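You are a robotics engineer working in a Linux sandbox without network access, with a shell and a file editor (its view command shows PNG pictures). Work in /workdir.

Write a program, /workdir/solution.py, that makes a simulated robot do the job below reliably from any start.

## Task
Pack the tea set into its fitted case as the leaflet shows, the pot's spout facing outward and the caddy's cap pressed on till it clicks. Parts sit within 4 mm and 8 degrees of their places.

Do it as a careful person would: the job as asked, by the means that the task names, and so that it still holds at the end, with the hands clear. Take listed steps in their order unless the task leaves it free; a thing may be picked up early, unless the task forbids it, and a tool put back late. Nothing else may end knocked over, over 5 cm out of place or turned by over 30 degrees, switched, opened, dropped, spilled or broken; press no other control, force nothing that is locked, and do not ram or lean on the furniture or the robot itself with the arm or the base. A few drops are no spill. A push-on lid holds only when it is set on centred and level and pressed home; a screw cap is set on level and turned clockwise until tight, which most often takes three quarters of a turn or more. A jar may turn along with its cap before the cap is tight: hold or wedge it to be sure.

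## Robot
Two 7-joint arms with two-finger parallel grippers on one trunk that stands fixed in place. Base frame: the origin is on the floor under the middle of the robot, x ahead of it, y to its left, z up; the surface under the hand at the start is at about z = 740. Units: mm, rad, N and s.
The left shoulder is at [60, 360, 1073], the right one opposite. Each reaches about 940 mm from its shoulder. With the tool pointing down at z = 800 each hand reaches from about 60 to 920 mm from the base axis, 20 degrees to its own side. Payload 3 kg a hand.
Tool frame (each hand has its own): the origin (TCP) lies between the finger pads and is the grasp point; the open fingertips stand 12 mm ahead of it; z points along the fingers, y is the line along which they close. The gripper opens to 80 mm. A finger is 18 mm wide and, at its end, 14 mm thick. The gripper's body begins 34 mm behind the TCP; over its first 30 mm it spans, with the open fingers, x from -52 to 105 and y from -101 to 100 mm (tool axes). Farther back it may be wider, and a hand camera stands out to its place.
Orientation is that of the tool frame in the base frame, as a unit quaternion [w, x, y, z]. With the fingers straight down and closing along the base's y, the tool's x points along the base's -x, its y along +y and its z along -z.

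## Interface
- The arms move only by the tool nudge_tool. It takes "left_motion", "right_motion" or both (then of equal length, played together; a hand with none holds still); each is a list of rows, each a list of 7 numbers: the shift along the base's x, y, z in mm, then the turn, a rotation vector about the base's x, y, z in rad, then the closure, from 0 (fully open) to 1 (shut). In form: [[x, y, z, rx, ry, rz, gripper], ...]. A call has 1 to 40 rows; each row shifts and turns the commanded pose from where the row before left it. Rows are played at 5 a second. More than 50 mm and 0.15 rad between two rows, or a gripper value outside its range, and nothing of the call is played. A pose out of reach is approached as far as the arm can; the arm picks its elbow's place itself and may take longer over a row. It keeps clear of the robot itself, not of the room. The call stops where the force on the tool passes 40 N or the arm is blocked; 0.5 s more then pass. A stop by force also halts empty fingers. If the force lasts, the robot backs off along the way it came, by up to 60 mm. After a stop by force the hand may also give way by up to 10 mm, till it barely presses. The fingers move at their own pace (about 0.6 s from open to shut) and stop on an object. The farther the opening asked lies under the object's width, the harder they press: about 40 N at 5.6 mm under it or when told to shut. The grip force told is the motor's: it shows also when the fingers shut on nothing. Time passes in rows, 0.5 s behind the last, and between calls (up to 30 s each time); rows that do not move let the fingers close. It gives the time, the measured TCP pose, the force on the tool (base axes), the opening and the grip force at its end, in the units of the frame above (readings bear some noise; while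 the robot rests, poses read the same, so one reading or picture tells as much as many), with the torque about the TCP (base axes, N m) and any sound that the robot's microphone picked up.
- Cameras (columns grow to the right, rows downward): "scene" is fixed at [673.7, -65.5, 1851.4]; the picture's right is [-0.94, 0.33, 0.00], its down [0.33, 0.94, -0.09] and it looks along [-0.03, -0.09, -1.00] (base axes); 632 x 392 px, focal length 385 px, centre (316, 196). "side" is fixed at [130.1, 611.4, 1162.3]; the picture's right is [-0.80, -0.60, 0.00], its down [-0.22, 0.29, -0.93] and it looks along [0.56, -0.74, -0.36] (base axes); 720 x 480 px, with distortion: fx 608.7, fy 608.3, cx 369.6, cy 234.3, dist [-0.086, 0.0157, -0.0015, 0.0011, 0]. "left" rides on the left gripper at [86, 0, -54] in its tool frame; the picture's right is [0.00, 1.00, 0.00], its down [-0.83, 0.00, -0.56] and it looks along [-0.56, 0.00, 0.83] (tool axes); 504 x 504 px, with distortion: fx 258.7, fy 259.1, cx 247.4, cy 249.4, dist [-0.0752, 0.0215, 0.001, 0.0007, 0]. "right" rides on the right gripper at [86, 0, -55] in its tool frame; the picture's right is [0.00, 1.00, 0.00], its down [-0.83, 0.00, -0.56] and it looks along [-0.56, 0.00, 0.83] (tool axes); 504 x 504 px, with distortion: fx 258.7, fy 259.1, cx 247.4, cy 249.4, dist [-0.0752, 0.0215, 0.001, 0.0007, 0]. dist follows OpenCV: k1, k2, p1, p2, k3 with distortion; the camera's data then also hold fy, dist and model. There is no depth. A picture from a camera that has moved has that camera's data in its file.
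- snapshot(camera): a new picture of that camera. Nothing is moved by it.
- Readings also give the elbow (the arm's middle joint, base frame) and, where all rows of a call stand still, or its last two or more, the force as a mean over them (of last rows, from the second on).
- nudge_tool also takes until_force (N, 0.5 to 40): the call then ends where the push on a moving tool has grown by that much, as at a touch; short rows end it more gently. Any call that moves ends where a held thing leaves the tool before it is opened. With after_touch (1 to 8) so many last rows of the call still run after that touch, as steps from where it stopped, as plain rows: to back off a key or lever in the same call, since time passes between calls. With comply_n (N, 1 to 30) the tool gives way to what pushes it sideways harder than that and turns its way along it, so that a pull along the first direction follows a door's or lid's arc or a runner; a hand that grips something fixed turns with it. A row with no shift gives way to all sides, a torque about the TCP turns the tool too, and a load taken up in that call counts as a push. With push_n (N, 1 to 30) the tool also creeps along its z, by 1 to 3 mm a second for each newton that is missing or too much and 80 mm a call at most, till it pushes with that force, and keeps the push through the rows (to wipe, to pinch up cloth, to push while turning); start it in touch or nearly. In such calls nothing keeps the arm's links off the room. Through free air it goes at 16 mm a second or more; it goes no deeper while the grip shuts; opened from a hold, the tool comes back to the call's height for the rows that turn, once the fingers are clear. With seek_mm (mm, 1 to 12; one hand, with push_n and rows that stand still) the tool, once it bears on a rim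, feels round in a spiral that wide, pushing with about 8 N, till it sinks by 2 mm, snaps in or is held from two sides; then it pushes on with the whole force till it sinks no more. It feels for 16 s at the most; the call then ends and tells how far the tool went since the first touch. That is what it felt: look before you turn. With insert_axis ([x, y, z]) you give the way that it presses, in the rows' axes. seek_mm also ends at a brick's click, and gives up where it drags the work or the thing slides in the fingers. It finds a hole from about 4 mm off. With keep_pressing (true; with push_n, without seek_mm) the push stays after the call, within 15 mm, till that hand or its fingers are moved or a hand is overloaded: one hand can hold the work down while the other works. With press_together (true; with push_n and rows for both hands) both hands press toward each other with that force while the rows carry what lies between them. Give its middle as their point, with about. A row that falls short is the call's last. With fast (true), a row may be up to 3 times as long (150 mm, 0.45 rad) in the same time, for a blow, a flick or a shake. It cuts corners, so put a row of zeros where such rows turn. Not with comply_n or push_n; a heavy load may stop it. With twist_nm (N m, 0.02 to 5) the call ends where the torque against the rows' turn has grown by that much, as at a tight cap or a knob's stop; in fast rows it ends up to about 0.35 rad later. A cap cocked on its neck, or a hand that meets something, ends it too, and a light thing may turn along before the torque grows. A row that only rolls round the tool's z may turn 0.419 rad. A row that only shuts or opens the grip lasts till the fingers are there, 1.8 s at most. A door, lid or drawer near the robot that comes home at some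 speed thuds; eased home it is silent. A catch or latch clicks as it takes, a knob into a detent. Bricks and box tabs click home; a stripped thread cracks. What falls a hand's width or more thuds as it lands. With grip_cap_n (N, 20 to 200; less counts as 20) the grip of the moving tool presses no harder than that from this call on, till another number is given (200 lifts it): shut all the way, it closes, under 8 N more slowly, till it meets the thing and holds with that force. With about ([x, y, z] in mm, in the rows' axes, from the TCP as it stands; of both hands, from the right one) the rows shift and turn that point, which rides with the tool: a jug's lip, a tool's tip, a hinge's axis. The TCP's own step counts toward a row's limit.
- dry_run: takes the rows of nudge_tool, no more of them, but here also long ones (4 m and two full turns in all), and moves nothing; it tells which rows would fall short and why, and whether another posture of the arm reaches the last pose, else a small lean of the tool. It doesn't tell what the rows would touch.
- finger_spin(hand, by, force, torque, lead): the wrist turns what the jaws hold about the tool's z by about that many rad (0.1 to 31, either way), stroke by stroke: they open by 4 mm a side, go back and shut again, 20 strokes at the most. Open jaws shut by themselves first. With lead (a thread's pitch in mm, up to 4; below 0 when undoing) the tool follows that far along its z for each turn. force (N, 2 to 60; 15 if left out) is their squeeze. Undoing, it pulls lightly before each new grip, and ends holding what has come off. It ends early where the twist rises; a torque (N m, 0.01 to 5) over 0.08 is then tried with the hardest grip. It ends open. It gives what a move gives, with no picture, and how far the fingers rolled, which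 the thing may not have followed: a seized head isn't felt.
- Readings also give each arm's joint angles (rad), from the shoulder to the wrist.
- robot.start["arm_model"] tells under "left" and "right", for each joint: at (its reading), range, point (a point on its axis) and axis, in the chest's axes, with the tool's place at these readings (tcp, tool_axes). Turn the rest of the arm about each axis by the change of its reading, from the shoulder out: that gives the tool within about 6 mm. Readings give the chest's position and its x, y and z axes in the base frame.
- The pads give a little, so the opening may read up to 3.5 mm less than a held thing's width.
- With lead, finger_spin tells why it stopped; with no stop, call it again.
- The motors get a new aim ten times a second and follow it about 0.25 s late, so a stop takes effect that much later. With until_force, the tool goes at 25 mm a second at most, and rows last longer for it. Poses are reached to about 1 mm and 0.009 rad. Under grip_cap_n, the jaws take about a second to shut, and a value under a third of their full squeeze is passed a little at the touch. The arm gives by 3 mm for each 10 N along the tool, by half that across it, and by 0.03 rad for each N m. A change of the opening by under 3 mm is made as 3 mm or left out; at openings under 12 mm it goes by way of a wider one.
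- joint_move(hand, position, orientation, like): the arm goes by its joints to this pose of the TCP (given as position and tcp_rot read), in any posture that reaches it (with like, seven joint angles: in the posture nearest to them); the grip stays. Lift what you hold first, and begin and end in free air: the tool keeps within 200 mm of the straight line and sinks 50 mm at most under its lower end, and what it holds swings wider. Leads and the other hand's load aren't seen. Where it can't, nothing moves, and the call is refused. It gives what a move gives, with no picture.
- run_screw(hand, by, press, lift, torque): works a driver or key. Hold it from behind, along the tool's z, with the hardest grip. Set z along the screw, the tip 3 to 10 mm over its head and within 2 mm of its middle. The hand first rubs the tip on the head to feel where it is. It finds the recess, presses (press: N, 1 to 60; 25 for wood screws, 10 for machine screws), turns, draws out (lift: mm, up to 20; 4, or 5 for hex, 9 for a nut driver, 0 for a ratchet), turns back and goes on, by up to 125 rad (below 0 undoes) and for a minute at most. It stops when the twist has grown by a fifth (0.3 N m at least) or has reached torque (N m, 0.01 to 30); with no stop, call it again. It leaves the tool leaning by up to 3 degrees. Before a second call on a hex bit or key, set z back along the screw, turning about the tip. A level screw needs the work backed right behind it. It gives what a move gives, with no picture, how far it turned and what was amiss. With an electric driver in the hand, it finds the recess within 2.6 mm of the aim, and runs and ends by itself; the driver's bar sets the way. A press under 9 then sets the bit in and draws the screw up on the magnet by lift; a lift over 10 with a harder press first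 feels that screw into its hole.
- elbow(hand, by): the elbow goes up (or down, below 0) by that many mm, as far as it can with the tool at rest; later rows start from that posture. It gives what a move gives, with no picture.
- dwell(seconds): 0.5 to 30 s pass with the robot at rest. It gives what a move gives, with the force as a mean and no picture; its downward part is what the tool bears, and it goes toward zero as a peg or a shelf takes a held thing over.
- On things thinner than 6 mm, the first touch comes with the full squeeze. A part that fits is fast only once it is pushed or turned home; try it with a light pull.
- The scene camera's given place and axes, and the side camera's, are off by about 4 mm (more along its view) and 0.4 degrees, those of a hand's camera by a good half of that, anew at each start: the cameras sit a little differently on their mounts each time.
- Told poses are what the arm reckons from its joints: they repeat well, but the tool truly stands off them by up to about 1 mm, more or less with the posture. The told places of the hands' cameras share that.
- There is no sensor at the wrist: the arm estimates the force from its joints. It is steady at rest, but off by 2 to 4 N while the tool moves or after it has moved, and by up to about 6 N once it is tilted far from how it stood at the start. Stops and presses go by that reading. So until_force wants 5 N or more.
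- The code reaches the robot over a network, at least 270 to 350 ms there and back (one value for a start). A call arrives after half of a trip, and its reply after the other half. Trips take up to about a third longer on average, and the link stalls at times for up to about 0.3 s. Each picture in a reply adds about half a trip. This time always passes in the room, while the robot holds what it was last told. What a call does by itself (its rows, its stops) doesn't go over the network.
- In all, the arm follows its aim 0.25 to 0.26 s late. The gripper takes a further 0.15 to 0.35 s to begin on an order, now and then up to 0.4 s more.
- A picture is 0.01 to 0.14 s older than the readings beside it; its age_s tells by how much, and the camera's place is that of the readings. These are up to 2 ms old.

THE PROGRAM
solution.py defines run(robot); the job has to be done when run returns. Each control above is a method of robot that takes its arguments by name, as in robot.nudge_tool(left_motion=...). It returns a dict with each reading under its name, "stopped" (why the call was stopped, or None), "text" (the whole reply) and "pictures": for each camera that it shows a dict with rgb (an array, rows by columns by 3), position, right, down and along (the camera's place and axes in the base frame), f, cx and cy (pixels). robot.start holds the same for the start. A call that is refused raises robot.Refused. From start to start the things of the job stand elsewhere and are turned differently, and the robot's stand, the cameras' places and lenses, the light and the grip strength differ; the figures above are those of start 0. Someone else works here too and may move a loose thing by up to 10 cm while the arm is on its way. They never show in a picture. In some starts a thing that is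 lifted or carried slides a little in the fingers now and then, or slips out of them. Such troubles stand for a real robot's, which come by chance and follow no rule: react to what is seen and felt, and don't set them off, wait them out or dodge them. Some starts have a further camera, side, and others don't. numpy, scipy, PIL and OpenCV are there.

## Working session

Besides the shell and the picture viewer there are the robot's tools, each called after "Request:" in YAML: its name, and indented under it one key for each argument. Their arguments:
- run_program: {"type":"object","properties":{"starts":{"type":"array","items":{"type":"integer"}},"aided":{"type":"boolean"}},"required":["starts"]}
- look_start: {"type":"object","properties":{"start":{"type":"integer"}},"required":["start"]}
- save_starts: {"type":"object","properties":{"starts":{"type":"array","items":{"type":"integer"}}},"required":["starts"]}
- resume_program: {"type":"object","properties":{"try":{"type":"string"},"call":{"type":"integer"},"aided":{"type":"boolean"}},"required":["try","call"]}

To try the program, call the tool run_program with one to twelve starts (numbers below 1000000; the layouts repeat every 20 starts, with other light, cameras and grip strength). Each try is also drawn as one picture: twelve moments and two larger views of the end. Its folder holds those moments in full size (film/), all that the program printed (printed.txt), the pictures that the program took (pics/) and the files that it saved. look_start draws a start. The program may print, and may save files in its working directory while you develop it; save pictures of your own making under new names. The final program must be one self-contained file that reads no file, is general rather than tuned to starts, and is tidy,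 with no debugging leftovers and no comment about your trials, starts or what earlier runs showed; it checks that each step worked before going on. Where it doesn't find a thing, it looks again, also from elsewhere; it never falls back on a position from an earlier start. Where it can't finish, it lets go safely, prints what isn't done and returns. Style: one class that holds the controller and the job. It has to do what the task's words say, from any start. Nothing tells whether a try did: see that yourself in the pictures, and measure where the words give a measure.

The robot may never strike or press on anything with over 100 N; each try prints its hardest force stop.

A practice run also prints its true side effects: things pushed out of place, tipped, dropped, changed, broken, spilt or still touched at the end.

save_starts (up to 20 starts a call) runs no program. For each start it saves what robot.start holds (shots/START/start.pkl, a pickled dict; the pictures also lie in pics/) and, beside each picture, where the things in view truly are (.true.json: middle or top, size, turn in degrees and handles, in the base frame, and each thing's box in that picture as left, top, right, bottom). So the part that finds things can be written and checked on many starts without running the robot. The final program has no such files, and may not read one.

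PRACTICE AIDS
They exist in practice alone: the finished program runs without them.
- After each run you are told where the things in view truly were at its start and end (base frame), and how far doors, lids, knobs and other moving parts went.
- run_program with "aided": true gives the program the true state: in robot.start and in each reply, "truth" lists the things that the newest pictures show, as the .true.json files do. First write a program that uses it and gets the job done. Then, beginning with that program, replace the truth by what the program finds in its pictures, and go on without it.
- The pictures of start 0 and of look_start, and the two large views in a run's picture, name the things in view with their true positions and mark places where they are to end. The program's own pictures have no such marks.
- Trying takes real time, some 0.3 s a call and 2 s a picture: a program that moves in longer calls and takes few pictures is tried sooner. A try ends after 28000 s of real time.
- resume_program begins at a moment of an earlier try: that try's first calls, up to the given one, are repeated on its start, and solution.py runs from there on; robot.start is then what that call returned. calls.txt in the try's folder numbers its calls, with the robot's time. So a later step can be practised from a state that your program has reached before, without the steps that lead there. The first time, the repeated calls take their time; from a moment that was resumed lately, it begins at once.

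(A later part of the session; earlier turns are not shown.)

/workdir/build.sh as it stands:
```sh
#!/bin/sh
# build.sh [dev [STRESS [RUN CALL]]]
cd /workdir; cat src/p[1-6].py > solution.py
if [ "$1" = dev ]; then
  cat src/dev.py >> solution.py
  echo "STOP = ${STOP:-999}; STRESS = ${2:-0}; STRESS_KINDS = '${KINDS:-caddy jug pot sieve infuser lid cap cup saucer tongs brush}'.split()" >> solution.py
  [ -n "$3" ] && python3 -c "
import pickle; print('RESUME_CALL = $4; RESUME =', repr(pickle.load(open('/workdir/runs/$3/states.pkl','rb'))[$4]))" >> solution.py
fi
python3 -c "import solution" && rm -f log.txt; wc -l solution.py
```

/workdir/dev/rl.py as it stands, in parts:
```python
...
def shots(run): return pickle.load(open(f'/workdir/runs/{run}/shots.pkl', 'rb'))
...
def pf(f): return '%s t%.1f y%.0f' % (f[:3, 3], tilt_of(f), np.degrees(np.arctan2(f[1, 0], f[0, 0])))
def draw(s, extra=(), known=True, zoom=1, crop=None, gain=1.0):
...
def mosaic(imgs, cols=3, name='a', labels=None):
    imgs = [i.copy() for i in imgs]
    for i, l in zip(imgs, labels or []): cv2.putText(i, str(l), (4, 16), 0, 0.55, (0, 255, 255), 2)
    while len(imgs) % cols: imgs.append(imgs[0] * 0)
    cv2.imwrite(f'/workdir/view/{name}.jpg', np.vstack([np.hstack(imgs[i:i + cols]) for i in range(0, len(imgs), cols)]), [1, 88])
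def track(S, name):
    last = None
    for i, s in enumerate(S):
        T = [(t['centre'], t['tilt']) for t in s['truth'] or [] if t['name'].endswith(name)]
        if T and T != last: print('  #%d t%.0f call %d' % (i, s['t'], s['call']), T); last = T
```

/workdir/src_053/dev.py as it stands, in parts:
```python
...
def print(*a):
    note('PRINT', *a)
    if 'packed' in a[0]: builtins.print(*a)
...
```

```bash
cd /workdir; cat src/dev.py
```

```text
# ==== dev only
import pickle, time, traceback, builtins, sys
np.set_printoptions(precision=1, suppress=True, linewidth=200)
LOG = open('log.txt', 'w'); SHOTS = []; STATE = Record(me=None, truth=None, calls=0)
def note(*a): builtins.print('%6.1f' % (STATE.me.reading['time_s'] if STATE.me else 0), *a, file=LOG, flush=True)
def print(*a):
    note('PRINT', *a)
    if 'packed' in a[0]: builtins.print(*a)
def tw(t): return t * [1, 1, 1, 57.3, 57.3, 57.3]
def pf(f): return '%s t%.1f y%.0f' % (f[:3, 3], tilt_of(f), np.degrees(np.arctan2(f[1, 0], f[0, 0])))
class Spy:
    def __init__(s, r): s.r = r; s.start = r.start; s.Refused = r.Refused
    def __getattr__(s, name):
        def call(**k):
            out = getattr(s.r, name)(**k); STATE.calls += 1
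            if out.get('truth'): STATE.truth = out['truth']
            if name == 'dry_run' and 'short' in out['text']: note('   dry', out['text'][:150])
            if name in ('nudge_tool', 'dwell'):
                h = 'left' if 'left_motion' in k else 'right'
                extra = [l for l in out['text'].split('\n') if l and not l.startswith(('left_', 'right_', 'chest', 'time_s', 'truth')) and 'joints allow' not in l and 'stops so far' not in l]
                if out['stopped'] or extra: note('   stop', STATE.calls, h, out['stopped'], out[h + '_position'], out[h + '_wrist_force'], 'gap', out[h + '_finger_gap'], [e[:160] for e in extra if str(out['stopped'])[:20] not in e])
            return out
        return call
def truth_of(kind, frame):
    if not STATE.truth: return ''
    m = carry(frame, SHAPES[kind].middle * Z); T = [t for t in STATE.truth if t['name'].endswith(kind)]
    if not T: return ''
    t = min(T, key=lambda t: np.linalg.norm(m - t['centre'])); return '| truth d%s t%s y%s' % (m - t['centre'], t['tilt'], t['yaw'])
def wrap(name, after=None, before=None):
    f = getattr(TeaSetPacker, name)
    def g(self, *a, **k):
        STATE.me = self
        if before: before(self, *a)
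        r = f(self, *a, **k)
        if after: after(self, r, *a)
        return r
    setattr(TeaSetPacker, name, g)
def keep(self, v, hand, pic):
    SHOTS.append(dict(pic={**pic, 'rgb': cv2.imencode('.png', pic['rgb'])[1]}, tool=v.tool, camera=v.camera, gap=self.gap(hand), foam=v.foam, t=self.reading['time_s'], hand=hand, call=STATE.calls,
        parts=[(p.kind, p.frame) for p in self.parts()], load=self.load and (self.load.kind, self.load.grip), bench=self.bench and dict(vars(self.bench)), packed=len(self.packed), truth=STATE.truth))
    v.n = len(SHOTS) - 1
wrap('view_of', keep)
wrap('search_table', lambda s, r, v: note('found', ' '.join('%s%.2f' % (p.kind[:3], p.support.score) for p in s.loose if hasattr(p, 'support')), 'missing', s.missing()))
wrap('search_near', lambda s, r, p: note('  near', p, '#%d' % (len(SHOTS) - 1), s.missing()))
wrap('press', lambda s, r, h: note('  pressed', s.clicked, s.reading[h + '_wrist_force']))
wrap('find_missing', lambda s, r: note('refound', [(p.kind, pf(p.frame), round(float(p.support.score), 2), truth_of(p.kind, p.frame)) for p in s.loose[-1:] if hasattr(p, 'support')], s.missing()))
wrap('choose', lambda s, p, *a: p and note('plan', len(s.packed), p.part.kind, p.hand, 'direct' if p.way == 'pack' else '%s %s' % (p.way.upper(), p.goal[:3, 3]), 'c%.1f' % p.cost, 'lean %.0f %.0f' % (angle_between(p.pick[:3, 2], -Z), angle_between(p.place[:3, 2], -Z)), 'tilt %.0f %.0f' % (tilt_of(p.part.frame), tilt_of(p.goal)), 'w%.0f' % p.grip.width, 'open %.0f' % p.opening, 'head %.0f %.0f' % (heading_of(p.hand, p.pick)[0], heading_of(p.hand, p.place)[0]), 'call', STATE.calls))
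wrap('set_fingers', lambda s, r, h, o: o == 0 and note('  gap', s.gap(h)))
wrap('study', lambda s, r, p, v: note('  study #%d' % v[-1].n, r, pf(p.frame), 's%(score).2f e%(edges).2f' % vars(support(SHAPES[p.kind], p.frame, v[-1:], s.blockers(p))), truth_of(p.kind, p.frame)))
def b_load(s, v): STATE.grip = s.load.grip
wrap('track_load', lambda s, r, v: note('  load #%d' % v.n, tw(twist_between(STATE.grip, s.load.grip)), 'e%.2f' % support(SHAPES[s.load.kind], v.tool @ s.load.grip, [v]).edges, 'gap', s.gap(s.load.hand), 'err', tw(twist_between(v.tool, s.tool_for(s.goal())))), b_load)
wrap('arm_room', lambda s, r, h, k: note('  armroom %.0f sink %.0f' % (r, k), np.degrees(s.reading[h + '_joint angles'])))
wrap('tipping', lambda s, r: note('  tipping', 57.3 * r))
def b_case(s, v): STATE.case = s.bench.case
wrap('track_case', lambda s, r, v: v and note('  case #%d' % v[0].n, r, tw(twist_between(STATE.case, s.bench.case))), b_case)
wrap('let_go', None, lambda s, p: note('  release', tw(twist_between(s.tool_for(s.goal()), s.tool(s.load.hand))), s.reading[s.load.hand + '_wrist_force'], 'call', STATE.calls))
wrap('in_place', lambda s, r, n, p, v: v and note('  inplace #%d' % v[0].n, n, r.shown, r.right, 'e%.2f c%.2f s%.2f mm%.0f' % (r.seen.edges, r.seen.colour, r.seen.score, r.seen.seen), pf(inverse(s.bench.case) @ r.frame)))
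wrap('finish_step', lambda s, r, h, p, v: note('PACKED', len(s.packed), p.kind, pf(inverse(s.bench.case) @ p.frame), truth_of(p.kind, p.frame), 'cpu %.0f' % time.process_time()))
_lip = lip_turn
def lip_turn(view, jug):
    a = _lip(view, jug); note('  LIP #%d %.1f yaw %.1f' % (view.n, a, a + np.degrees(np.arctan2(jug[1, 0], jug[0, 0]))), truth_of('jug', jug)); return a
STATES = {}
class Enough(Exception): pass
def b_advance(s):
    if len(STATES) >= STOP: raise Enough
    STATES[STATE.calls] = pickle.dumps({k: v for k, v in vars(s).items() if k not in ('robot', 'reading')}); note('-- attempt at call', STATE.calls, *[np.rint(np.degrees(s.reading[h + '_joint angles'])).astype(int) for h in SIDES])
wrap('advance', None, b_advance)
_travel = TeaSetPacker.travel
def stress_travel(self, hand, target):
    key = self.due()
    if self.load and STRESS and key not in STATE.stressed and np.linalg.norm((target - self.tool(hand))[:2, 3]) > 60:
        STATE.stressed.add(key)
        hit = STATE.rng.random() < (STRESS / 1.6 if self.load.kind == 'saucer' else STRESS) and self.load.kind in STRESS_KINDS
        if hit and STATE.rng.random() < (0.55 if self.load.kind == 'saucer' else 0.3):
            r = STATE.rng
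            _travel(self, hand, twisted(target, np.r_[r.normal(0, 7, 2), r.uniform(8, 50), r.normal(0, 0.1, 3)]))
            self.reading = self.robot.nudge_tool(**{hand + '_motion': [[0] * 6 + [float(1 - min(self.gap(hand) + 12, 80) / 80)]] * 4})
            note('DROP', self.load.kind, 'low', 'case', carry(inverse(self.bench.case), self.tool(hand)[:3, 3]))
            self.check_load('left the tool')
        if hit:
            poses = route(hand, self.tool(hand), target, self.boxes(hand), self.cloud(), self.bench, 30)
            rows = self.rows(hand, poses)[-40:] if len(poses) <= 40 else None
            if rows:
                k = max(int(len(rows) * STATE.rng.uniform(0.3, 1.0)) - 2, 1)
                for r in rows[max(k - 2, 0):k]: r[3:6] = (np.array(r[3:6]) * 0.3 + STATE.rng.uniform(-0.06, 0.06, 3)).tolist()
                for r in rows[k:]: r[6] = float(1 - min(self.gap(hand) + 12, 80) / 80)
                self.reading = self.robot.nudge_tool(**{hand + '_motion': rows[:k + 4] + [[0] * 6 + [rows[-1][6]]] * 2})
                note('DROP', self.load.kind, self.tool(hand)[:3, 3], 'row', k, 'of', len(rows), 'case', carry(inverse(self.bench.case), self.tool(hand)[:3, 3]))
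                self.check_load('left the tool')
    return _travel(self, hand, target)
TeaSetPacker.travel = stress_travel
def run(robot):
    STATE.stressed = set(); STATE.rng = np.random.default_rng(int(abs(robot.start['left_position'][0]) * 10))
    try:
        if robot.start['time_s'] > 1:
            me = TeaSetPacker.__new__(TeaSetPacker); me.robot, me.reading = Spy(robot), robot.start
            vars(me).update(dict(rolled=None, doubts=[], misses=[], handled=True, offset={h: np.zeros(3) for h in SIDES}), **pickle.loads(RESUME)); STATE.calls = RESUME_CALL; STATE.stressed.add(me.due())
        else:
            me = TeaSetPacker(Spy(robot))
        me.run()
    except Enough:
        pass
    except BaseException:
        note(traceback.format_exc()); raise
    finally:
        pickle.dump(SHOTS, open('shots.pkl', 'wb')); pickle.dump(STATES, open('states.pkl', 'wb'))
```

```bash
cd /workdir; python3 - <<'E'
exec(open('dev/rl.py').read())
S=shots('053_start249')
track(S,'sieve')
track(S,'jug')
E
```

```text
  #0 t8 call 4 [([706.0, -529.0, 760.0], 0)]
  #72 t422 call 234 [([726.0, -179.0, 842.0], 0)]
  #73 t424 call 236 [([725.0, -178.0, 833.0], 0)]
  #74 t436 call 243 [([725.0, -177.0, 815.0], 0)]
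  #115 t774 call 419 [([725.0, -178.0, 815.0], 0)]
  #119 t805 call 435 [([724.0, -178.0, 815.0], 0)]
  #121 t820 call 444 [([819.0, -56.0, 757.0], 29)]
  #132 t932 call 491 [([819.0, -56.0, 757.0], 28)]
  #277 t2063 call 1066 [([835.0, -61.0, 752.0], 5)]
  #306 t2260 call 1167 [([846.0, -82.0, 753.0], 8)]
  #0 t8 call 4 [([765.0, -355.0, 778.0], 0)]
  #55 t293 call 168 [([724.0, -179.0, 830.0], 0)]
  #56 t296 call 170 [([725.0, -178.0, 820.0], 1)]
  #57 t309 call 177 [([725.0, -178.0, 788.0], 0)]
  #107 t708 call 385 [([725.0, -177.0, 788.0], 0)]
  #121 t820 call 444 [([724.0, -178.0, 788.0], 0)]
```

```bash
cd /workdir; grep -l "sieve no longer" runs/*/log.txt runs/*/printed.txt 2>/dev/null; ls runs | wc -l
```

```text
runs/013_start9/log.txt
runs/016_start14/log.txt
runs/016_start2/log.txt
runs/028_start45/log.txt
runs/028_start54/log.txt
runs/041_start133/log.txt
runs/042_start144/log.txt
runs/042_start146/log.txt
runs/042_start153/log.txt
runs/043_start167/log.txt
runs/053_start249/log.txt
runs/035_start101/printed.txt
runs/045_start213/printed.txt
runs/045_start214/printed.txt
runs/045_start216/printed.txt
runs/045_start221/printed.txt
runs/049_start230/printed.txt
196
```

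```bash
cd /workdir; python3 - <<'E'
exec(open('dev/rl.py').read())
S=shots('053_start249')
mosaic([draw(S[i],known=False) for i in (119,120,121)],3,labels=[119,120,121])
for i in (114,115,119,120,121,122): print(i,S[i]['t'],S[i]['call'],pf(S[i]['tool']),[(t['name'],t['centre'],t['tilt'],t['yaw']) for t in S[i]['truth'] if t['name'].endswith(('sieve','jug'))])
E
sed -n '432,448p' runs/053_start249/calls.txt | cut -c1-200
```

```text
114 760.8 412 [654.4 -48.1 840.9] t179.4 y105 [('pale green serving jug', [725.0, -177.0, 788.0], 0, -88.0), ('bamboo sieve', [725.0, -177.0, 815.0], 0, -105.0)]
115 773.5 419 [654.9 -48.7 888.4] t178.8 y105 [('pale green serving jug', [725.0, -177.0, 788.0], 0, -88.0), ('bamboo sieve', [725.0, -178.0, 815.0], 0, -103.0)]
119 804.7 435 [ 654.9 -114.7  851.2] t179.7 y105 [('pale green serving jug', [725.0, -177.0, 788.0], 0, -87.0), ('bamboo sieve', [724.0, -178.0, 815.0], 0, -98.0)]
120 807.2 437 [ 654.2 -113.9  840.4] t179.2 y105 [('pale green serving jug', [725.0, -177.0, 788.0], 0, -87.0), ('bamboo sieve', [724.0, -178.0, 815.0], 0, -98.0)]
121 820.2 444 [ 654.3 -113.6  887.1] t179.3 y105 [('pale green serving jug', [724.0, -178.0, 788.0], 0, -86.0), ('bamboo sieve', [819.0, -56.0, 757.0], 29, -153.0)]
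122 834.5 449 [ 594.9 -354.6  864.9] t179.9 y-84 [('pale green serving jug', [724.0, -178.0, 788.0], 0, -86.0), ('bamboo sieve', [819.0, -56.0, 757.0], 29, -153.0)]
432 798.1 s nudge_tool
433 802.5 s nudge_tool
434 804.7 s nudge_tool
435 805.0 s snapshot
436 807.2 s nudge_tool
437 807.5 s snapshot
438 809.4 s nudge_tool
439 813.3 s nudge_tool
440 814.8 s nudge_tool
441 815.7 s nudge_tool
442 818.3 s nudge_tool
443 820.2 s nudge_tool
444 820.5 s snapshot
445 826.5 s nudge_tool
446 826.8 s dry_run
447 831.2 s nudge_tool
448 834.5 s nudge_tool
```

```bash
cd /workdir; ./build.sh; awk 'length>120' solution.py | wc -l; grep -n "note(\|STRESS\|pickle\|open(" solution.py; python3 -m pyflakes solution.py 2>&1 | head; cp solution.py final_054.py
```

```text
2002 solution.py
0
python3.13: No module named pyflakes
```

Request:
run_program:
  starts: [260,261,262,263,264,265,266,267,268,269,270,271]

```text
start 260: the program ran to its end; ended at 1077 s after 582 calls; force stops 0; side effects: none; picture: runs/054_start260/film.png
truly, at the start (base frame, mm): small clay pot middle [778.0, 90.0, 775.0], turned 31.0 degrees; steel infuser middle [762.0, 208.0, 768.0], turned -157.0 degrees; clay pot lid middle [678.0, 50.0, 761.0], turned -90.0 degrees; pale green serving jug middle [765.0, -355.0, 778.0], turned -90.0 degrees; bamboo sieve middle [685.0, -525.0, 760.0], turned -90.0 degrees; blue tea caddy middle [770.0, -558.0, 779.0], turned 150.0 degrees; pale green tasting cup middle [675.0, 140.0, 767.0], turned -90.0 degrees; pale green tasting cup middle [685.0, 225.0, 767.0], turned -90.0 degrees; pale green tasting cup middle [680.0, -355.0, 767.0], turned -90.0 degrees; pale green tasting cup middle [685.0, -440.0, 767.0], turned -90.0 degrees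; square bamboo saucer middle [595.0, 55.0, 753.0], turned -96.0 degrees; square bamboo saucer middle [590.0, 140.0, 753.0], turned -92.0 degrees; square bamboo saucer middle [568.0, 231.0, 753.0], turned -17.0 degrees; square bamboo saucer middle [595.0, -355.0, 753.0], turned -84.0 degrees; bamboo tongs middle [615.0, -481.0, 756.0], turned -90.0 degrees; bamboo pot brush middle [572.0, -480.0, 756.0], turned -90.0 degrees
truly, at the end (base frame, mm): small clay pot middle [725.0, -75.0, 785.0], turned -90.0 degrees; steel infuser middle [725.0, -74.0, 800.0], turned -161.0 degrees; clay pot lid middle [725.0, -74.0, 824.0], turned -92.0 degrees; pale green serving jug middle [725.0, -178.0, 788.0], turned -89.0 degrees; bamboo sieve middle [723.0, -177.0, 815.0], turned -112.0 degrees; blue tea caddy middle [724.0, -251.0, 789.0], turned 152.0 degrees; pale green tasting cup middle [652.0, -115.0, 787.0], turned -84.0 degrees; pale green tasting cup middle [653.0, -48.0, 787.0], turned -89.0 degrees; pale green tasting cup middle [653.0, -115.0, 777.0], turned -98.0 degrees; pale green tasting cup middle [653.0, -48.0, 777.0], turned -108.0 degrees; square bamboo saucer middle [654.0, -218.0, 763.0], turned -180.0 degrees; square bamboo saucer middle [653.0, -219.0, 779.0], turned -180.0 degrees; square bamboo saucer middle [653.0, -218.0, 787.0], turned -90.0 degrees; square bamboo saucer middle [654.0, -218.0, 771.0], turned 180.0 degrees; bamboo tongs middle [598.0, -82.0, 782.0], turned -91.0 degrees; bamboo pot brush middle [598.0, -219.0, 782.0], turned -90.0 degrees
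The tea set is packed.

start 261: the program ran to its end; ended at 1163 s after 619 calls; force stops 0; side effects: none; picture: runs/054_start261/film.png
truly, at the start (base frame, mm): small clay pot middle [660.0, 295.0, 775.0], turned -82.0 degrees; steel infuser middle [692.0, 448.0, 768.0], turned -95.0 degrees; clay pot lid middle [578.0, 250.0, 761.0], turned -90.0 degrees; pale green serving jug middle [665.0, -155.0, 778.0], turned -90.0 degrees; bamboo sieve middle [580.0, -364.0, 760.0], turned 3.0 degrees; blue tea caddy middle [662.0, -349.0, 779.0], turned 147.0 degrees; pale green tasting cup middle [575.0, 340.0, 767.0], turned -90.0 degrees; pale green tasting cup middle [610.0, 421.0, 767.0], turned -176.0 degrees; pale green tasting cup middle [580.0, -155.0, 767.0], turned -90.0 degrees; pale green tasting cup middle [585.0, -240.0, 767.0], turned -90.0 degrees; square bamboo saucer middle [495.0, 255.0, 753.0], turned -96.0 degrees; square bamboo saucer middle [490.0, 340.0, 753.0], turned -92.0 degrees; square bamboo saucer middle [497.0, 449.0, 753.0], turned -166.0 degrees; square bamboo saucer middle [495.0, -155.0, 753.0], turned -84.0 degrees; bamboo tongs middle [367.0, -333.0, 747.0], turned -107.0 degrees; bamboo pot brush middle [472.0, -280.0, 756.0], turned -90.0 degrees
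truly, at the end (base frame, mm): small clay pot middle [625.0, 125.0, 785.0], turned -90.0 degrees; steel infuser middle [625.0, 124.0, 800.0], turned -86.0 degrees; clay pot lid middle [624.0, 125.0, 824.0], turned -93.0 degrees; pale green serving jug middle [625.0, 22.0, 788.0], turned -89.0 degrees; bamboo sieve middle [624.0, 22.0, 815.0], turned -15.0 degrees; blue tea caddy middle [625.0, -51.0, 789.0], turned 155.0 degrees; pale green tasting cup middle [554.0, 152.0, 777.0], turned -97.0 degrees; pale green tasting cup middle [555.0, 152.0, 787.0], turned 177.0 degrees; pale green tasting cup middle [554.0, 86.0, 777.0], turned -95.0 degrees; pale green tasting cup middle [553.0, 86.0, 787.0], turned -83.0 degrees; square bamboo saucer middle [554.0, -19.0, 787.0], turned -1.0 degrees; square bamboo saucer middle [554.0, -18.0, 779.0], turned -90.0 degrees; square bamboo saucer middle [553.0, -18.0, 763.0], turned 180.0 degrees; square bamboo saucer middle [554.0, -18.0, 771.0], turned -180.0 degrees; bamboo tongs middle [495.0, 118.0, 782.0], turned -88.0 degrees; bamboo pot brush middle [496.0, -20.0, 782.0], turned -91.0 degrees
Setback: the jug is not where it was.
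The tea set is packed.

start 262: the program ran to its end; ended at 1156 s after 599 calls; force stops 0; side effects: none; picture: runs/054_start262/film.png
truly, at the start (base frame, mm): small clay pot middle [660.0, 245.0, 775.0], turned -82.0 degrees; steel infuser middle [709.0, 369.0, 768.0], turned -139.0 degrees; clay pot lid middle [578.0, 200.0, 761.0], turned -90.0 degrees; pale green serving jug middle [683.0, -223.0, 778.0], turned 92.0 degrees; bamboo sieve middle [585.0, -375.0, 760.0], turned -90.0 degrees; blue tea caddy middle [671.0, -412.0, 779.0], turned -108.0 degrees; pale green tasting cup middle [575.0, 290.0, 767.0], turned -90.0 degrees; pale green tasting cup middle [583.0, 393.0, 767.0], turned 119.0 degrees; pale green tasting cup middle [580.0, -205.0, 767.0], turned -90.0 degrees; pale green tasting cup middle [585.0, -290.0, 767.0], turned -90.0 degrees; square bamboo saucer middle [495.0, 205.0, 753.0], turned -96.0 degrees; square bamboo saucer middle [490.0, 290.0, 753.0], turned -92.0 degrees; square bamboo saucer middle [378.0, 400.0, 744.0], turned 3.0 degrees; square bamboo saucer middle [495.0, -205.0, 753.0], turned -84.0 degrees; bamboo tongs middle [371.0, -355.0, 747.0], turned -79.0 degrees; bamboo pot brush middle [472.0, -330.0, 756.0], turned -90.0 degrees
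truly, at the end (base frame, mm): small clay pot middle [625.0, 75.0, 785.0], turned -90.0 degrees; steel infuser middle [625.0, 75.0, 800.0], turned -137.0 degrees; clay pot lid middle [626.0, 74.0, 824.0], turned -89.0 degrees; pale green serving jug middle [626.0, -28.0, 788.0], turned -88.0 degrees; bamboo sieve middle [626.0, -28.0, 815.0], turned -78.0 degrees; blue tea caddy middle [626.0, -100.0, 789.0], turned -93.0 degrees; pale green tasting cup middle [554.0, 101.0, 777.0], turned -85.0 degrees; pale green tasting cup middle [554.0, 101.0, 787.0], turned 108.0 degrees; pale green tasting cup middle [554.0, 36.0, 777.0], turned -82.0 degrees; pale green tasting cup middle [554.0, 36.0, 787.0], turned -85.0 degrees; square bamboo saucer middle [554.0, -68.0, 779.0], turned 0.0 degrees; square bamboo saucer middle [554.0, -68.0, 771.0], turned -90.0 degrees; square bamboo saucer middle [553.0, -68.0, 787.0], turned 0.0 degrees; square bamboo saucer middle [553.0, -69.0, 763.0], turned 180.0 degrees; bamboo tongs middle [498.0, 67.0, 782.0], turned -90.0 degrees; bamboo pot brush middle [498.0, -69.0, 782.0], turned -90.0 degrees
The tea set is packed.

start 263: the program ran to its end; ended at 1199 s after 619 calls; force stops 0; side effects: none; picture: runs/054_start263/film.png
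truly, at the start (base frame, mm): small clay pot middle [660.0, 195.0, 775.0], turned -82.0 degrees; steel infuser middle [670.0, 325.0, 768.0], turned -90.0 degrees; clay pot lid middle [578.0, 150.0, 761.0], turned -90.0 degrees; pale green serving jug middle [665.0, -255.0, 778.0], turned -90.0 degrees; bamboo sieve middle [652.0, -446.0, 760.0], turned -92.0 degrees; blue tea caddy middle [468.0, -379.0, 779.0], turned -103.0 degrees; pale green tasting cup middle [575.0, 240.0, 767.0], turned -90.0 degrees; pale green tasting cup middle [612.0, 339.0, 767.0], turned 92.0 degrees; pale green tasting cup middle [580.0, -255.0, 767.0], turned -90.0 degrees; pale green tasting cup middle [585.0, -340.0, 767.0], turned -90.0 degrees; square bamboo saucer middle [495.0, 155.0, 753.0], turned -96.0 degrees; square bamboo saucer middle [490.0, 240.0, 753.0], turned -92.0 degrees; square bamboo saucer middle [341.0, 346.0, 744.0], turned 78.0 degrees; square bamboo saucer middle [495.0, -255.0, 753.0], turned -84.0 degrees; bamboo tongs middle [520.0, -527.0, 747.0], turned -15.0 degrees; bamboo pot brush middle [531.0, -380.0, 756.0], turned -93.0 degrees
truly, at the end (base frame, mm): small clay pot middle [625.0, 25.0, 785.0], turned -89.0 degrees; steel infuser middle [625.0, 26.0, 800.0], turned -101.0 degrees; clay pot lid middle [625.0, 25.0, 824.0], turned -91.0 degrees; pale green serving jug middle [626.0, -78.0, 788.0], turned -90.0 degrees; bamboo sieve middle [626.0, -78.0, 815.0], turned -90.0 degrees; blue tea caddy middle [626.0, -150.0, 789.0], turned -98.0 degrees; pale green tasting cup middle [554.0, 52.0, 777.0], turned -87.0 degrees; pale green tasting cup middle [555.0, 52.0, 787.0], turned 97.0 degrees; pale green tasting cup middle [555.0, -14.0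, 777.0], turned -94.0 degrees; pale green tasting cup middle [555.0, -14.0, 787.0], turned -86.0 degrees; square bamboo saucer middle [555.0, -118.0, 787.0], turned -180.0 degrees; square bamboo saucer middle [554.0, -118.0, 779.0], turned 0.0 degrees; square bamboo saucer middle [553.0, -118.0, 771.0], turned 90.0 degrees; square bamboo saucer middle [554.0, -118.0, 763.0], turned -180.0 degrees; bamboo tongs middle [495.0, 19.0, 782.0], turned -89.0 degrees; bamboo pot brush middle [497.0, -120.0, 782.0], turned -91.0 degrees
The tea set is packed.

start 264: the program ran to its end; ended at 1112 s after 591 calls; force stops 0; side effects: none; picture: runs/054_start264/film.png
truly, at the start (base frame, mm): small clay pot middle [710.0, 145.0, 775.0], turned -82.0 degrees; steel infuser middle [739.0, 292.0, 768.0], turned 103.0 degrees; clay pot lid middle [628.0, 100.0, 761.0], turned -90.0 degrees; pale green serving jug middle [715.0, -305.0, 778.0], turned -90.0 degrees; bamboo sieve middle [635.0, -475.0, 760.0], turned -90.0 degrees; blue tea caddy middle [716.0, -538.0, 775.0], turned -72.0 degrees; pale green tasting cup middle [625.0, 190.0, 767.0], turned -90.0 degrees; pale green tasting cup middle [635.0, 313.0, 767.0], turned 111.0 degrees; pale green tasting cup middle [630.0, -305.0, 767.0], turned -90.0 degrees; pale green tasting cup middle [580.0, -376.0, 767.0], turned 177.0 degrees; square bamboo saucer middle [545.0, 105.0, 753.0], turned -96.0 degrees; square bamboo saucer middle [349.0, 259.0, 744.0], turned 166.0 degrees; square bamboo saucer middle [545.0, 275.0, 753.0], turned -88.0 degrees; square bamboo saucer middle [545.0, -305.0, 753.0], turned -84.0 degrees; bamboo tongs middle [595.0, -602.0, 747.0], turned 142.0 degrees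; bamboo pot brush middle [522.0, -430.0, 756.0], turned -90.0 degrees
truly, at the end (base frame, mm): small clay pot middle [675.0, -25.0, 785.0], turned -90.0 degrees; steel infuser middle [674.0, -26.0, 800.0], turned 97.0 degrees; clay pot lid middle [674.0, -26.0, 824.0], turned -88.0 degrees; pale green serving jug middle [674.0, -128.0, 788.0], turned -83.0 degrees; bamboo sieve middle [674.0, -128.0, 815.0], turned -49.0 degrees; blue tea caddy middle [675.0, -201.0, 789.0], turned -76.0 degrees; pale green tasting cup middle [604.0, 1.0, 777.0], turned -91.0 degrees; pale green tasting cup middle [604.0, 2.0, 787.0], turned 104.0 degrees; pale green tasting cup middle [603.0, -64.0, 777.0], turned -95.0 degrees; pale green tasting cup middle [603.0, -65.0, 787.0], turned -178.0 degrees; square bamboo saucer middle [603.0, -169.0, 763.0], turned -180.0 degrees; square bamboo saucer middle [603.0, -168.0, 787.0], turned 90.0 degrees; square bamboo saucer middle [603.0, -169.0, 779.0], turned -90.0 degrees; square bamboo saucer middle [603.0, -168.0, 771.0], turned 180.0 degrees; bamboo tongs middle [546.0, -32.0, 782.0], turned -91.0 degrees; bamboo pot brush middle [546.0, -170.0, 782.0], turned -90.0 degrees
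The tea set is packed.

start 265: the program ran to its end; ended at 1651 s after 889 calls; force stops 0; side effects: none; picture: runs/054_start265/film.png
truly, at the start (base frame, mm): small clay pot middle [681.0, 255.0, 775.0], turned -158.0 degrees; steel infuser middle [677.0, 342.0, 768.0], turned -116.0 degrees; clay pot lid middle [578.0, 200.0, 761.0], turned -90.0 degrees; pale green serving jug middle [665.0, -205.0, 778.0], turned -90.0 degrees; bamboo sieve middle [576.0, -432.0, 756.0], turned -51.0 degrees; blue tea caddy middle [727.0, -423.0, 775.0], turned 134.0 degrees; pale green tasting cup middle [575.0, 290.0, 767.0], turned -90.0 degrees; pale green tasting cup middle [584.0, 416.0, 767.0], turned 37.0 degrees; pale green tasting cup middle [580.0, -205.0, 767.0], turned -90.0 degrees; pale green tasting cup middle [585.0, -290.0, 767.0], turned -90.0 degrees; square bamboo saucer middle [495.0, 205.0, 753.0], turned -96.0 degrees; square bamboo saucer middle [336.0, 380.0, 744.0], turned 145.0 degrees; square bamboo saucer middle [495.0, 375.0, 753.0], turned -88.0 degrees; square bamboo saucer middle [495.0, -205.0, 753.0], turned -84.0 degrees; bamboo tongs middle [515.0, -331.0, 756.0], turned -90.0 degrees; bamboo pot brush middle [472.0, -330.0, 756.0], turned -90.0 degrees
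truly, at the end (base frame, mm): small clay pot middle [624.0, 74.0, 785.0], turned -90.0 degrees; steel infuser middle [623.0, 74.0, 800.0], turned -125.0 degrees; clay pot lid middle [623.0, 74.0, 824.0], turned -86.0 degrees; pale green serving jug middle [625.0, -29.0, 788.0], turned -89.0 degrees; bamboo sieve middle [624.0, -28.0, 815.0], turned -100.0 degrees; blue tea caddy middle [624.0, -101.0, 789.0], turned -171.0 degrees; pale green tasting cup middle [554.0, 102.0, 777.0], turned -95.0 degrees; pale green tasting cup middle [553.0, 101.0, 787.0], turned 32.0 degrees; pale green tasting cup middle [553.0, 36.0, 777.0], turned -95.0 degrees; pale green tasting cup middle [553.0, 36.0, 787.0], turned -81.0 degrees; square bamboo saucer middle [553.0, -68.0, 787.0], turned -1.0 degrees; square bamboo saucer middle [553.0, -68.0, 771.0], turned 0.0 degrees; square bamboo saucer middle [554.0, -67.0, 779.0], turned 180.0 degrees; square bamboo saucer middle [553.0, -68.0, 763.0], turned 180.0 degrees; bamboo tongs middle [498.0, 69.0, 782.0], turned -92.0 degrees; bamboo pot brush middle [496.0, -70.0, 782.0], turned -91.0 degrees
Setback: the right hand was held up on its way.
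Setback: the saucer slipped out of the fingers.
Setback: the saucer slipped out of the fingers.
Setback: the saucer could not be reached round.
Setback: the saucer could not be reached round.
Setback: the saucer could not be reached round.
Setback: the saucer could not be reached round.
Setback: the saucer is not where it was.
The sieve no longer sits right.
Setback: the sieve does not sit right.
The tea set is packed.

start 266: the program ran to its end; ended at 1270 s after 648 calls; force stops 0; side effects: none; picture: runs/054_start266/film.png
truly, at the start (base frame, mm): small clay pot middle [680.0, 178.0, 775.0], turned -25.0 degrees; steel infuser middle [743.0, 282.0, 759.0], turned -123.0 degrees; clay pot lid middle [578.0, 100.0, 761.0], turned -90.0 degrees; pale green serving jug middle [665.0, -305.0, 778.0], turned -90.0 degrees; bamboo sieve middle [606.0, -509.0, 760.0], turned -95.0 degrees; blue tea caddy middle [682.0, -510.0, 779.0], turned -161.0 degrees; pale green tasting cup middle [575.0, 190.0, 767.0], turned -90.0 degrees; pale green tasting cup middle [598.0, 355.0, 759.0], turned 169.0 degrees; pale green tasting cup middle [580.0, -305.0, 767.0], turned -90.0 degrees; pale green tasting cup middle [585.0, -390.0, 767.0], turned -90.0 degrees; square bamboo saucer middle [495.0, 105.0, 753.0], turned -96.0 degrees; square bamboo saucer middle [334.0, 291.0, 744.0], turned 57.0 degrees; square bamboo saucer middle [501.0, 290.0, 753.0], turned -6.0 degrees; square bamboo saucer middle [495.0, -305.0, 753.0], turned -84.0 degrees; bamboo tongs middle [515.0, -431.0, 756.0], turned -90.0 degrees; bamboo pot brush middle [472.0, -430.0, 756.0], turned -90.0 degrees
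truly, at the end (base frame, mm): small clay pot middle [625.0, -26.0, 785.0], turned -90.0 degrees; steel infuser middle [626.0, -26.0, 800.0], turned -134.0 degrees; clay pot lid middle [626.0, -27.0, 824.0], turned -92.0 degrees; pale green serving jug middle [625.0, -128.0, 788.0], turned -90.0 degrees; bamboo sieve middle [624.0, -128.0, 815.0], turned -90.0 degrees; blue tea caddy middle [624.0, -201.0, 789.0], turned -168.0 degrees; pale green tasting cup middle [553.0, 2.0, 777.0], turned -95.0 degrees; pale green tasting cup middle [555.0, -64.0, 787.0], turned 26.0 degrees; pale green tasting cup middle [554.0, -63.0, 777.0], turned -90.0 degrees; pale green tasting cup middle [553.0, 2.0, 787.0], turned -63.0 degrees; square bamboo saucer middle [554.0, -168.0, 763.0], turned 180.0 degrees; square bamboo saucer middle [554.0, -168.0, 787.0], turned 1.0 degrees; square bamboo saucer middle [553.0, -168.0, 779.0], turned 0.0 degrees; square bamboo saucer middle [553.0, -167.0, 771.0], turned -180.0 degrees; bamboo tongs middle [496.0, -32.0, 782.0], turned -90.0 degrees; bamboo pot brush middle [497.0, -170.0, 782.0], turned -91.0 degrees
Setback: the infuser is not where it was.
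The tea set is packed.

start 267: the program ran to its end; ended at 1234 s after 621 calls; force stops 0; side effects: none; picture: runs/054_start267/film.png
truly, at the start (base frame, mm): small clay pot middle [678.0, 174.0, 775.0], turned 81.0 degrees; steel infuser middle [682.0, 405.0, 759.0], turned 10.0 degrees; clay pot lid middle [578.0, 150.0, 761.0], turned -90.0 degrees; pale green serving jug middle [665.0, -255.0, 778.0], turned -90.0 degrees; bamboo sieve middle [585.0, -425.0, 760.0], turned -90.0 degrees; blue tea caddy middle [670.0, -425.0, 779.0], turned -90.0 degrees; pale green tasting cup middle [575.0, 240.0, 767.0], turned -90.0 degrees; pale green tasting cup middle [585.0, 325.0, 767.0], turned -90.0 degrees; pale green tasting cup middle [580.0, -255.0, 767.0], turned -90.0 degrees; pale green tasting cup middle [585.0, -340.0, 767.0], turned -90.0 degrees; square bamboo saucer middle [495.0, 155.0, 753.0], turned -96.0 degrees; square bamboo saucer middle [490.0, 240.0, 753.0], turned -92.0 degrees; square bamboo saucer middle [469.0, 348.0, 753.0], turned 137.0 degrees; square bamboo saucer middle [495.0, -255.0, 753.0], turned -84.0 degrees; bamboo tongs middle [515.0, -381.0, 756.0], turned -90.0 degrees; bamboo pot brush middle [472.0, -380.0, 756.0], turned -90.0 degrees
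truly, at the end (base frame, mm): small clay pot middle [625.0, 25.0, 785.0], turned -90.0 degrees; steel infuser middle [625.0, 25.0, 800.0], turned 45.0 degrees; clay pot lid middle [625.0, 25.0, 824.0], turned -89.0 degrees; pale green serving jug middle [625.0, -78.0, 788.0], turned -90.0 degrees; bamboo sieve middle [626.0, -78.0, 815.0], turned -90.0 degrees; blue tea caddy middle [625.0, -150.0, 789.0], turned -84.0 degrees; pale green tasting cup middle [554.0, 52.0, 777.0], turned -85.0 degrees; pale green tasting cup middle [554.0, 52.0, 787.0], turned -90.0 degrees; pale green tasting cup middle [555.0, -14.0, 777.0], turned -89.0 degrees; pale green tasting cup middle [554.0, -15.0, 787.0], turned -86.0 degrees; square bamboo saucer middle [553.0, -118.0, 763.0], turned 180.0 degrees; square bamboo saucer middle [554.0, -118.0, 787.0], turned -90.0 degrees; square bamboo saucer middle [555.0, -118.0, 779.0], turned 180.0 degrees; square bamboo saucer middle [554.0, -118.0, 771.0], turned 180.0 degrees; bamboo tongs middle [497.0, 18.0, 782.0], turned -90.0 degrees; bamboo pot brush middle [497.0, -119.0, 782.0], turned -91.0 degrees
The tea set is packed.

start 268: the program ran to its end; ended at 1219 s after 643 calls; force stops 0; side effects: none; picture: runs/054_start268/film.png
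truly, at the start (base frame, mm): small clay pot middle [750.0, 253.0, 775.0], turned 69.0 degrees; steel infuser middle [734.0, 387.0, 768.0], turned 124.0 degrees; clay pot lid middle [628.0, 200.0, 761.0], turned -90.0 degrees; pale green serving jug middle [715.0, -205.0, 778.0], turned -90.0 degrees; bamboo sieve middle [635.0, -375.0, 760.0], turned -90.0 degrees; blue tea caddy middle [740.0, -391.0, 779.0], turned -69.0 degrees; pale green tasting cup middle [625.0, 290.0, 767.0], turned -90.0 degrees; pale green tasting cup middle [635.0, 375.0, 767.0], turned -90.0 degrees; pale green tasting cup middle [630.0, -205.0, 767.0], turned -90.0 degrees; pale green tasting cup middle [635.0, -290.0, 767.0], turned -90.0 degrees; square bamboo saucer middle [545.0, 205.0, 753.0], turned -96.0 degrees; square bamboo saucer middle [540.0, 290.0, 753.0], turned -92.0 degrees; square bamboo saucer middle [511.0, 391.0, 753.0], turned -104.0 degrees; square bamboo saucer middle [545.0, -205.0, 753.0], turned -84.0 degrees; bamboo tongs middle [561.0, -451.0, 753.0], turned 94.0 degrees; bamboo pot brush middle [522.0, -330.0, 756.0], turned -90.0 degrees
truly, at the end (base frame, mm): small clay pot middle [674.0, 75.0, 785.0], turned -90.0 degrees; steel infuser middle [675.0, 75.0, 800.0], turned 123.0 degrees; clay pot lid middle [675.0, 76.0, 824.0], turned -89.0 degrees; pale green serving jug middle [674.0, -28.0, 788.0], turned -91.0 degrees; bamboo sieve middle [674.0, -29.0, 815.0], turned -102.0 degrees; blue tea caddy middle [675.0, -101.0, 789.0], turned -61.0 degrees; pale green tasting cup middle [604.0, 102.0, 777.0], turned -101.0 degrees; pale green tasting cup middle [604.0, 36.0, 777.0], turned -106.0 degrees; pale green tasting cup middle [604.0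, 102.0, 787.0], turned -94.0 degrees; pale green tasting cup middle [604.0, 36.0, 787.0], turned -80.0 degrees; square bamboo saucer middle [604.0, -68.0, 787.0], turned 0.0 degrees; square bamboo saucer middle [603.0, -68.0, 779.0], turned -90.0 degrees; square bamboo saucer middle [603.0, -68.0, 771.0], turned -90.0 degrees; square bamboo saucer middle [604.0, -68.0, 763.0], turned 180.0 degrees; bamboo tongs middle [547.0, 68.0, 782.0], turned -90.0 degrees; bamboo pot brush middle [547.0, -70.0, 782.0], turned -90.0 degrees
Setback: the caddy is not where it was.
Setback: the tongs slipped out of the fingers.
The tea set is packed.

start 269: the program ran to its end; ended at 3205 s after 1592 calls; force stops 1, the hardest at 40 N; side effects: none; picture: runs/054_start269/film.png
truly, at the start (base frame, mm): small clay pot middle [769.0, 127.0, 775.0], turned 179.0 degrees; steel infuser middle [805.0, 219.0, 768.0], turned -18.0 degrees; clay pot lid middle [678.0, 50.0, 761.0], turned -90.0 degrees; pale green serving jug middle [765.0, -355.0, 778.0], turned -90.0 degrees; bamboo sieve middle [706.0, -529.0, 760.0], turned -91.0 degrees; blue tea caddy middle [790.0, -587.0, 775.0], turned -30.0 degrees; pale green tasting cup middle [675.0, 140.0, 767.0], turned -90.0 degrees; pale green tasting cup middle [731.0, 226.0, 767.0], turned -173.0 degrees; pale green tasting cup middle [680.0, -355.0, 767.0], turned -90.0 degrees; pale green tasting cup middle [685.0, -440.0, 767.0], turned -90.0 degrees; square bamboo saucer middle [595.0, 55.0, 753.0], turned -96.0 degrees; square bamboo saucer middle [590.0, 140.0, 753.0], turned -92.0 degrees; square bamboo saucer middle [573.0, 265.0, 753.0], turned -38.0 degrees; square bamboo saucer middle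 [595.0, -355.0, 753.0], turned -84.0 degrees; bamboo tongs middle [490.0, -560.0, 747.0], turned 148.0 degrees; bamboo pot brush middle [572.0, -480.0, 756.0], turned -90.0 degrees
truly, at the end (base frame, mm): small clay pot middle [725.0, -75.0, 785.0], turned -90.0 degrees; steel infuser middle [726.0, -74.0, 800.0], turned -32.0 degrees; clay pot lid middle [726.0, -74.0, 824.0], turned -91.0 degrees; pale green serving jug middle [724.0, -178.0, 788.0], turned -95.0 degrees; bamboo sieve middle [836.0, -222.0, 755.0], turned -100.0 degrees; blue tea caddy middle [725.0, -251.0, 789.0], turned -18.0 degrees; pale green tasting cup middle [654.0, -48.0, 787.0], turned -83.0 degrees; pale green tasting cup middle [654.0, -115.0, 787.0], turned -177.0 degrees; pale green tasting cup middle [654.0, -114.0, 777.0], turned -98.0 degrees; pale green tasting cup middle [654.0, -48.0, 777.0], turned -83.0 degrees; square bamboo saucer middle [653.0, -219.0, 763.0], turned -180.0 degrees; square bamboo saucer middle [654.0, -218.0, 779.0], turned 180.0 degrees; square bamboo saucer middle [654.0, -218.0, 787.0], turned -90.0 degrees; square bamboo saucer middle [654.0, -218.0, 771.0], turned 179.0 degrees; bamboo tongs middle [596.0, -81.0, 782.0], turned -87.0 degrees; bamboo pot brush middle [596.0, -220.0, 782.0], turned -90.0 degrees
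The sieve no longer sits right.
Setback: the sieve was not gripped.
Setback: the right hand was held up on its way.
Setback: the sieve was not gripped.
Setback: the sieve is not where it was.
Setback: the sieve was not gripped.
Setback: the sieve is not where it was.
Setback: the sieve is not where it was.
Setback: the sieve was not gripped.
Setback: the right hand was held up on its way.
Setback: the sieve was not found.
Setback: the sieve was not found.
Setback: the sieve was not found.
Setback: the sieve was not found.
Not packed: sieve.

start 270: the program ran to its end; ended at 1243 s after 663 calls; force stops 0; side effects: none; picture: runs/054_start270/film.png
truly, at the start (base frame, mm): small clay pot middle [660.0, 295.0, 775.0], turned -82.0 degrees; steel infuser middle [746.0, 444.0, 759.0], turned 88.0 degrees; clay pot lid middle [578.0, 250.0, 761.0], turned -90.0 degrees; pale green serving jug middle [665.0, -155.0, 778.0], turned -90.0 degrees; bamboo sieve middle [599.0, -358.0, 760.0], turned -166.0 degrees; blue tea caddy middle [670.0, -325.0, 779.0], turned -90.0 degrees; pale green tasting cup middle [575.0, 340.0, 767.0], turned -90.0 degrees; pale green tasting cup middle [576.0, 450.0, 767.0], turned 152.0 degrees; pale green tasting cup middle [580.0, -155.0, 767.0], turned -90.0 degrees; pale green tasting cup middle [603.0, -234.0, 767.0], turned -2.0 degrees; square bamboo saucer middle [495.0, 255.0, 753.0], turned -96.0 degrees; square bamboo saucer middle [490.0, 340.0, 753.0], turned -92.0 degrees; square bamboo saucer middle [428.0, 434.0, 749.0], turned 71.0 degrees; square bamboo saucer middle [495.0, -155.0, 753.0], turned -84.0 degrees; bamboo tongs middle [515.0, -281.0, 756.0], turned -90.0 degrees; bamboo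 pot brush middle [472.0, -280.0, 756.0], turned -90.0 degrees
truly, at the end (base frame, mm): small clay pot middle [624.0, 125.0, 785.0], turned -90.0 degrees; steel infuser middle [623.0, 127.0, 800.0], turned 3.0 degrees; clay pot lid middle [623.0, 127.0, 824.0], turned -88.0 degrees; pale green serving jug middle [624.0, 22.0, 788.0], turned -90.0 degrees; bamboo sieve middle [623.0, 22.0, 815.0], turned -180.0 degrees; blue tea caddy middle [624.0, -49.0, 789.0], turned -92.0 degrees; pale green tasting cup middle [553.0, 152.0, 777.0], turned -80.0 degrees; pale green tasting cup middle [553.0, 152.0, 787.0], turned 151.0 degrees; pale green tasting cup middle [555.0, 86.0, 777.0], turned -84.0 degrees; pale green tasting cup middle [555.0, 86.0, 787.0], turned 0.0 degrees; square bamboo saucer middle [553.0, -18.0, 771.0], turned 0.0 degrees; square bamboo saucer middle [553.0, -18.0, 787.0], turned -90.0 degrees; square bamboo saucer middle [554.0, -18.0, 779.0], turned 91.0 degrees; square bamboo saucer middle [554.0, -18.0, 763.0], turned 180.0 degrees; bamboo tongs middle [498.0, 118.0, 782.0], turned -90.0 degrees; bamboo pot brush middle [498.0, -20.0, 782.0], turned -90.0 degrees
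Setback: the saucer is not where it was.
The tea set is packed.

start 271: the program ran to its end; ended at 1327 s after 669 calls; force stops 0; side effects: none; picture: runs/054_start271/film.png
truly, at the start (base frame, mm): small clay pot middle [685.0, 184.0, 775.0], turned 75.0 degrees; steel infuser middle [699.0, 303.0, 768.0], turned 175.0 degrees; clay pot lid middle [578.0, 150.0, 761.0], turned -90.0 degrees; pale green serving jug middle [679.0, -243.0, 778.0], turned -77.0 degrees; bamboo sieve middle [585.0, -425.0, 760.0], turned -90.0 degrees; blue tea caddy middle [670.0, -425.0, 779.0], turned -90.0 degrees; pale green tasting cup middle [575.0, 240.0, 767.0], turned -90.0 degrees; pale green tasting cup middle [613.0, 342.0, 767.0], turned -5.0 degrees; pale green tasting cup middle [580.0, -255.0, 767.0], turned -90.0 degrees; pale green tasting cup middle [585.0, -340.0, 767.0], turned -90.0 degrees; square bamboo saucer middle [495.0, 155.0, 753.0], turned -96.0 degrees; square bamboo saucer middle [490.0, 240.0, 753.0], turned -92.0 degrees; square bamboo saucer middle [521.0, 324.0, 753.0], turned 127.0 degrees; square bamboo saucer middle [495.0, -255.0, 753.0], turned -84.0 degrees; bamboo tongs middle [515.0, -381.0, 756.0], turned -90.0 degrees; bamboo pot brush middle [472.0, -380.0, 756.0], turned -90.0 degrees
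truly, at the end (base frame, mm): small clay pot middle [626.0, 25.0, 785.0], turned -90.0 degrees; steel infuser middle [626.0, 25.0, 800.0], turned 174.0 degrees; clay pot lid middle [626.0, 25.0, 824.0], turned -91.0 degrees; pale green serving jug middle [624.0, -78.0, 788.0], turned -87.0 degrees; bamboo sieve middle [625.0, -78.0, 815.0], turned -80.0 degrees; blue tea caddy middle [625.0, -150.0, 789.0], turned -84.0 degrees; pale green tasting cup middle [554.0, 51.0, 777.0], turned -95.0 degrees; pale green tasting cup middle [554.0, -14.0, 787.0], turned 1.0 degrees; pale green tasting cup middle [554.0, -14.0, 777.0], turned -80.0 degrees; pale green tasting cup middle [554.0, 52.0, 787.0], turned -79.0 degrees; square bamboo saucer middle [554.0, -117.0, 763.0], turned -180.0 degrees; square bamboo saucer middle [554.0, -119.0, 787.0], turned -90.0 degrees; square bamboo saucer middle [554.0, -118.0, 779.0], turned 180.0 degrees; square bamboo saucer middle [554.0, -118.0, 771.0], turned 180.0 degrees; bamboo tongs middle [497.0, 17.0, 782.0], turned -90.0 degrees; bamboo pot brush middle [498.0, -120.0, 782.0], turned -89.0 degrees
The jug has turned under the sieve.
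The tea set is packed.
```

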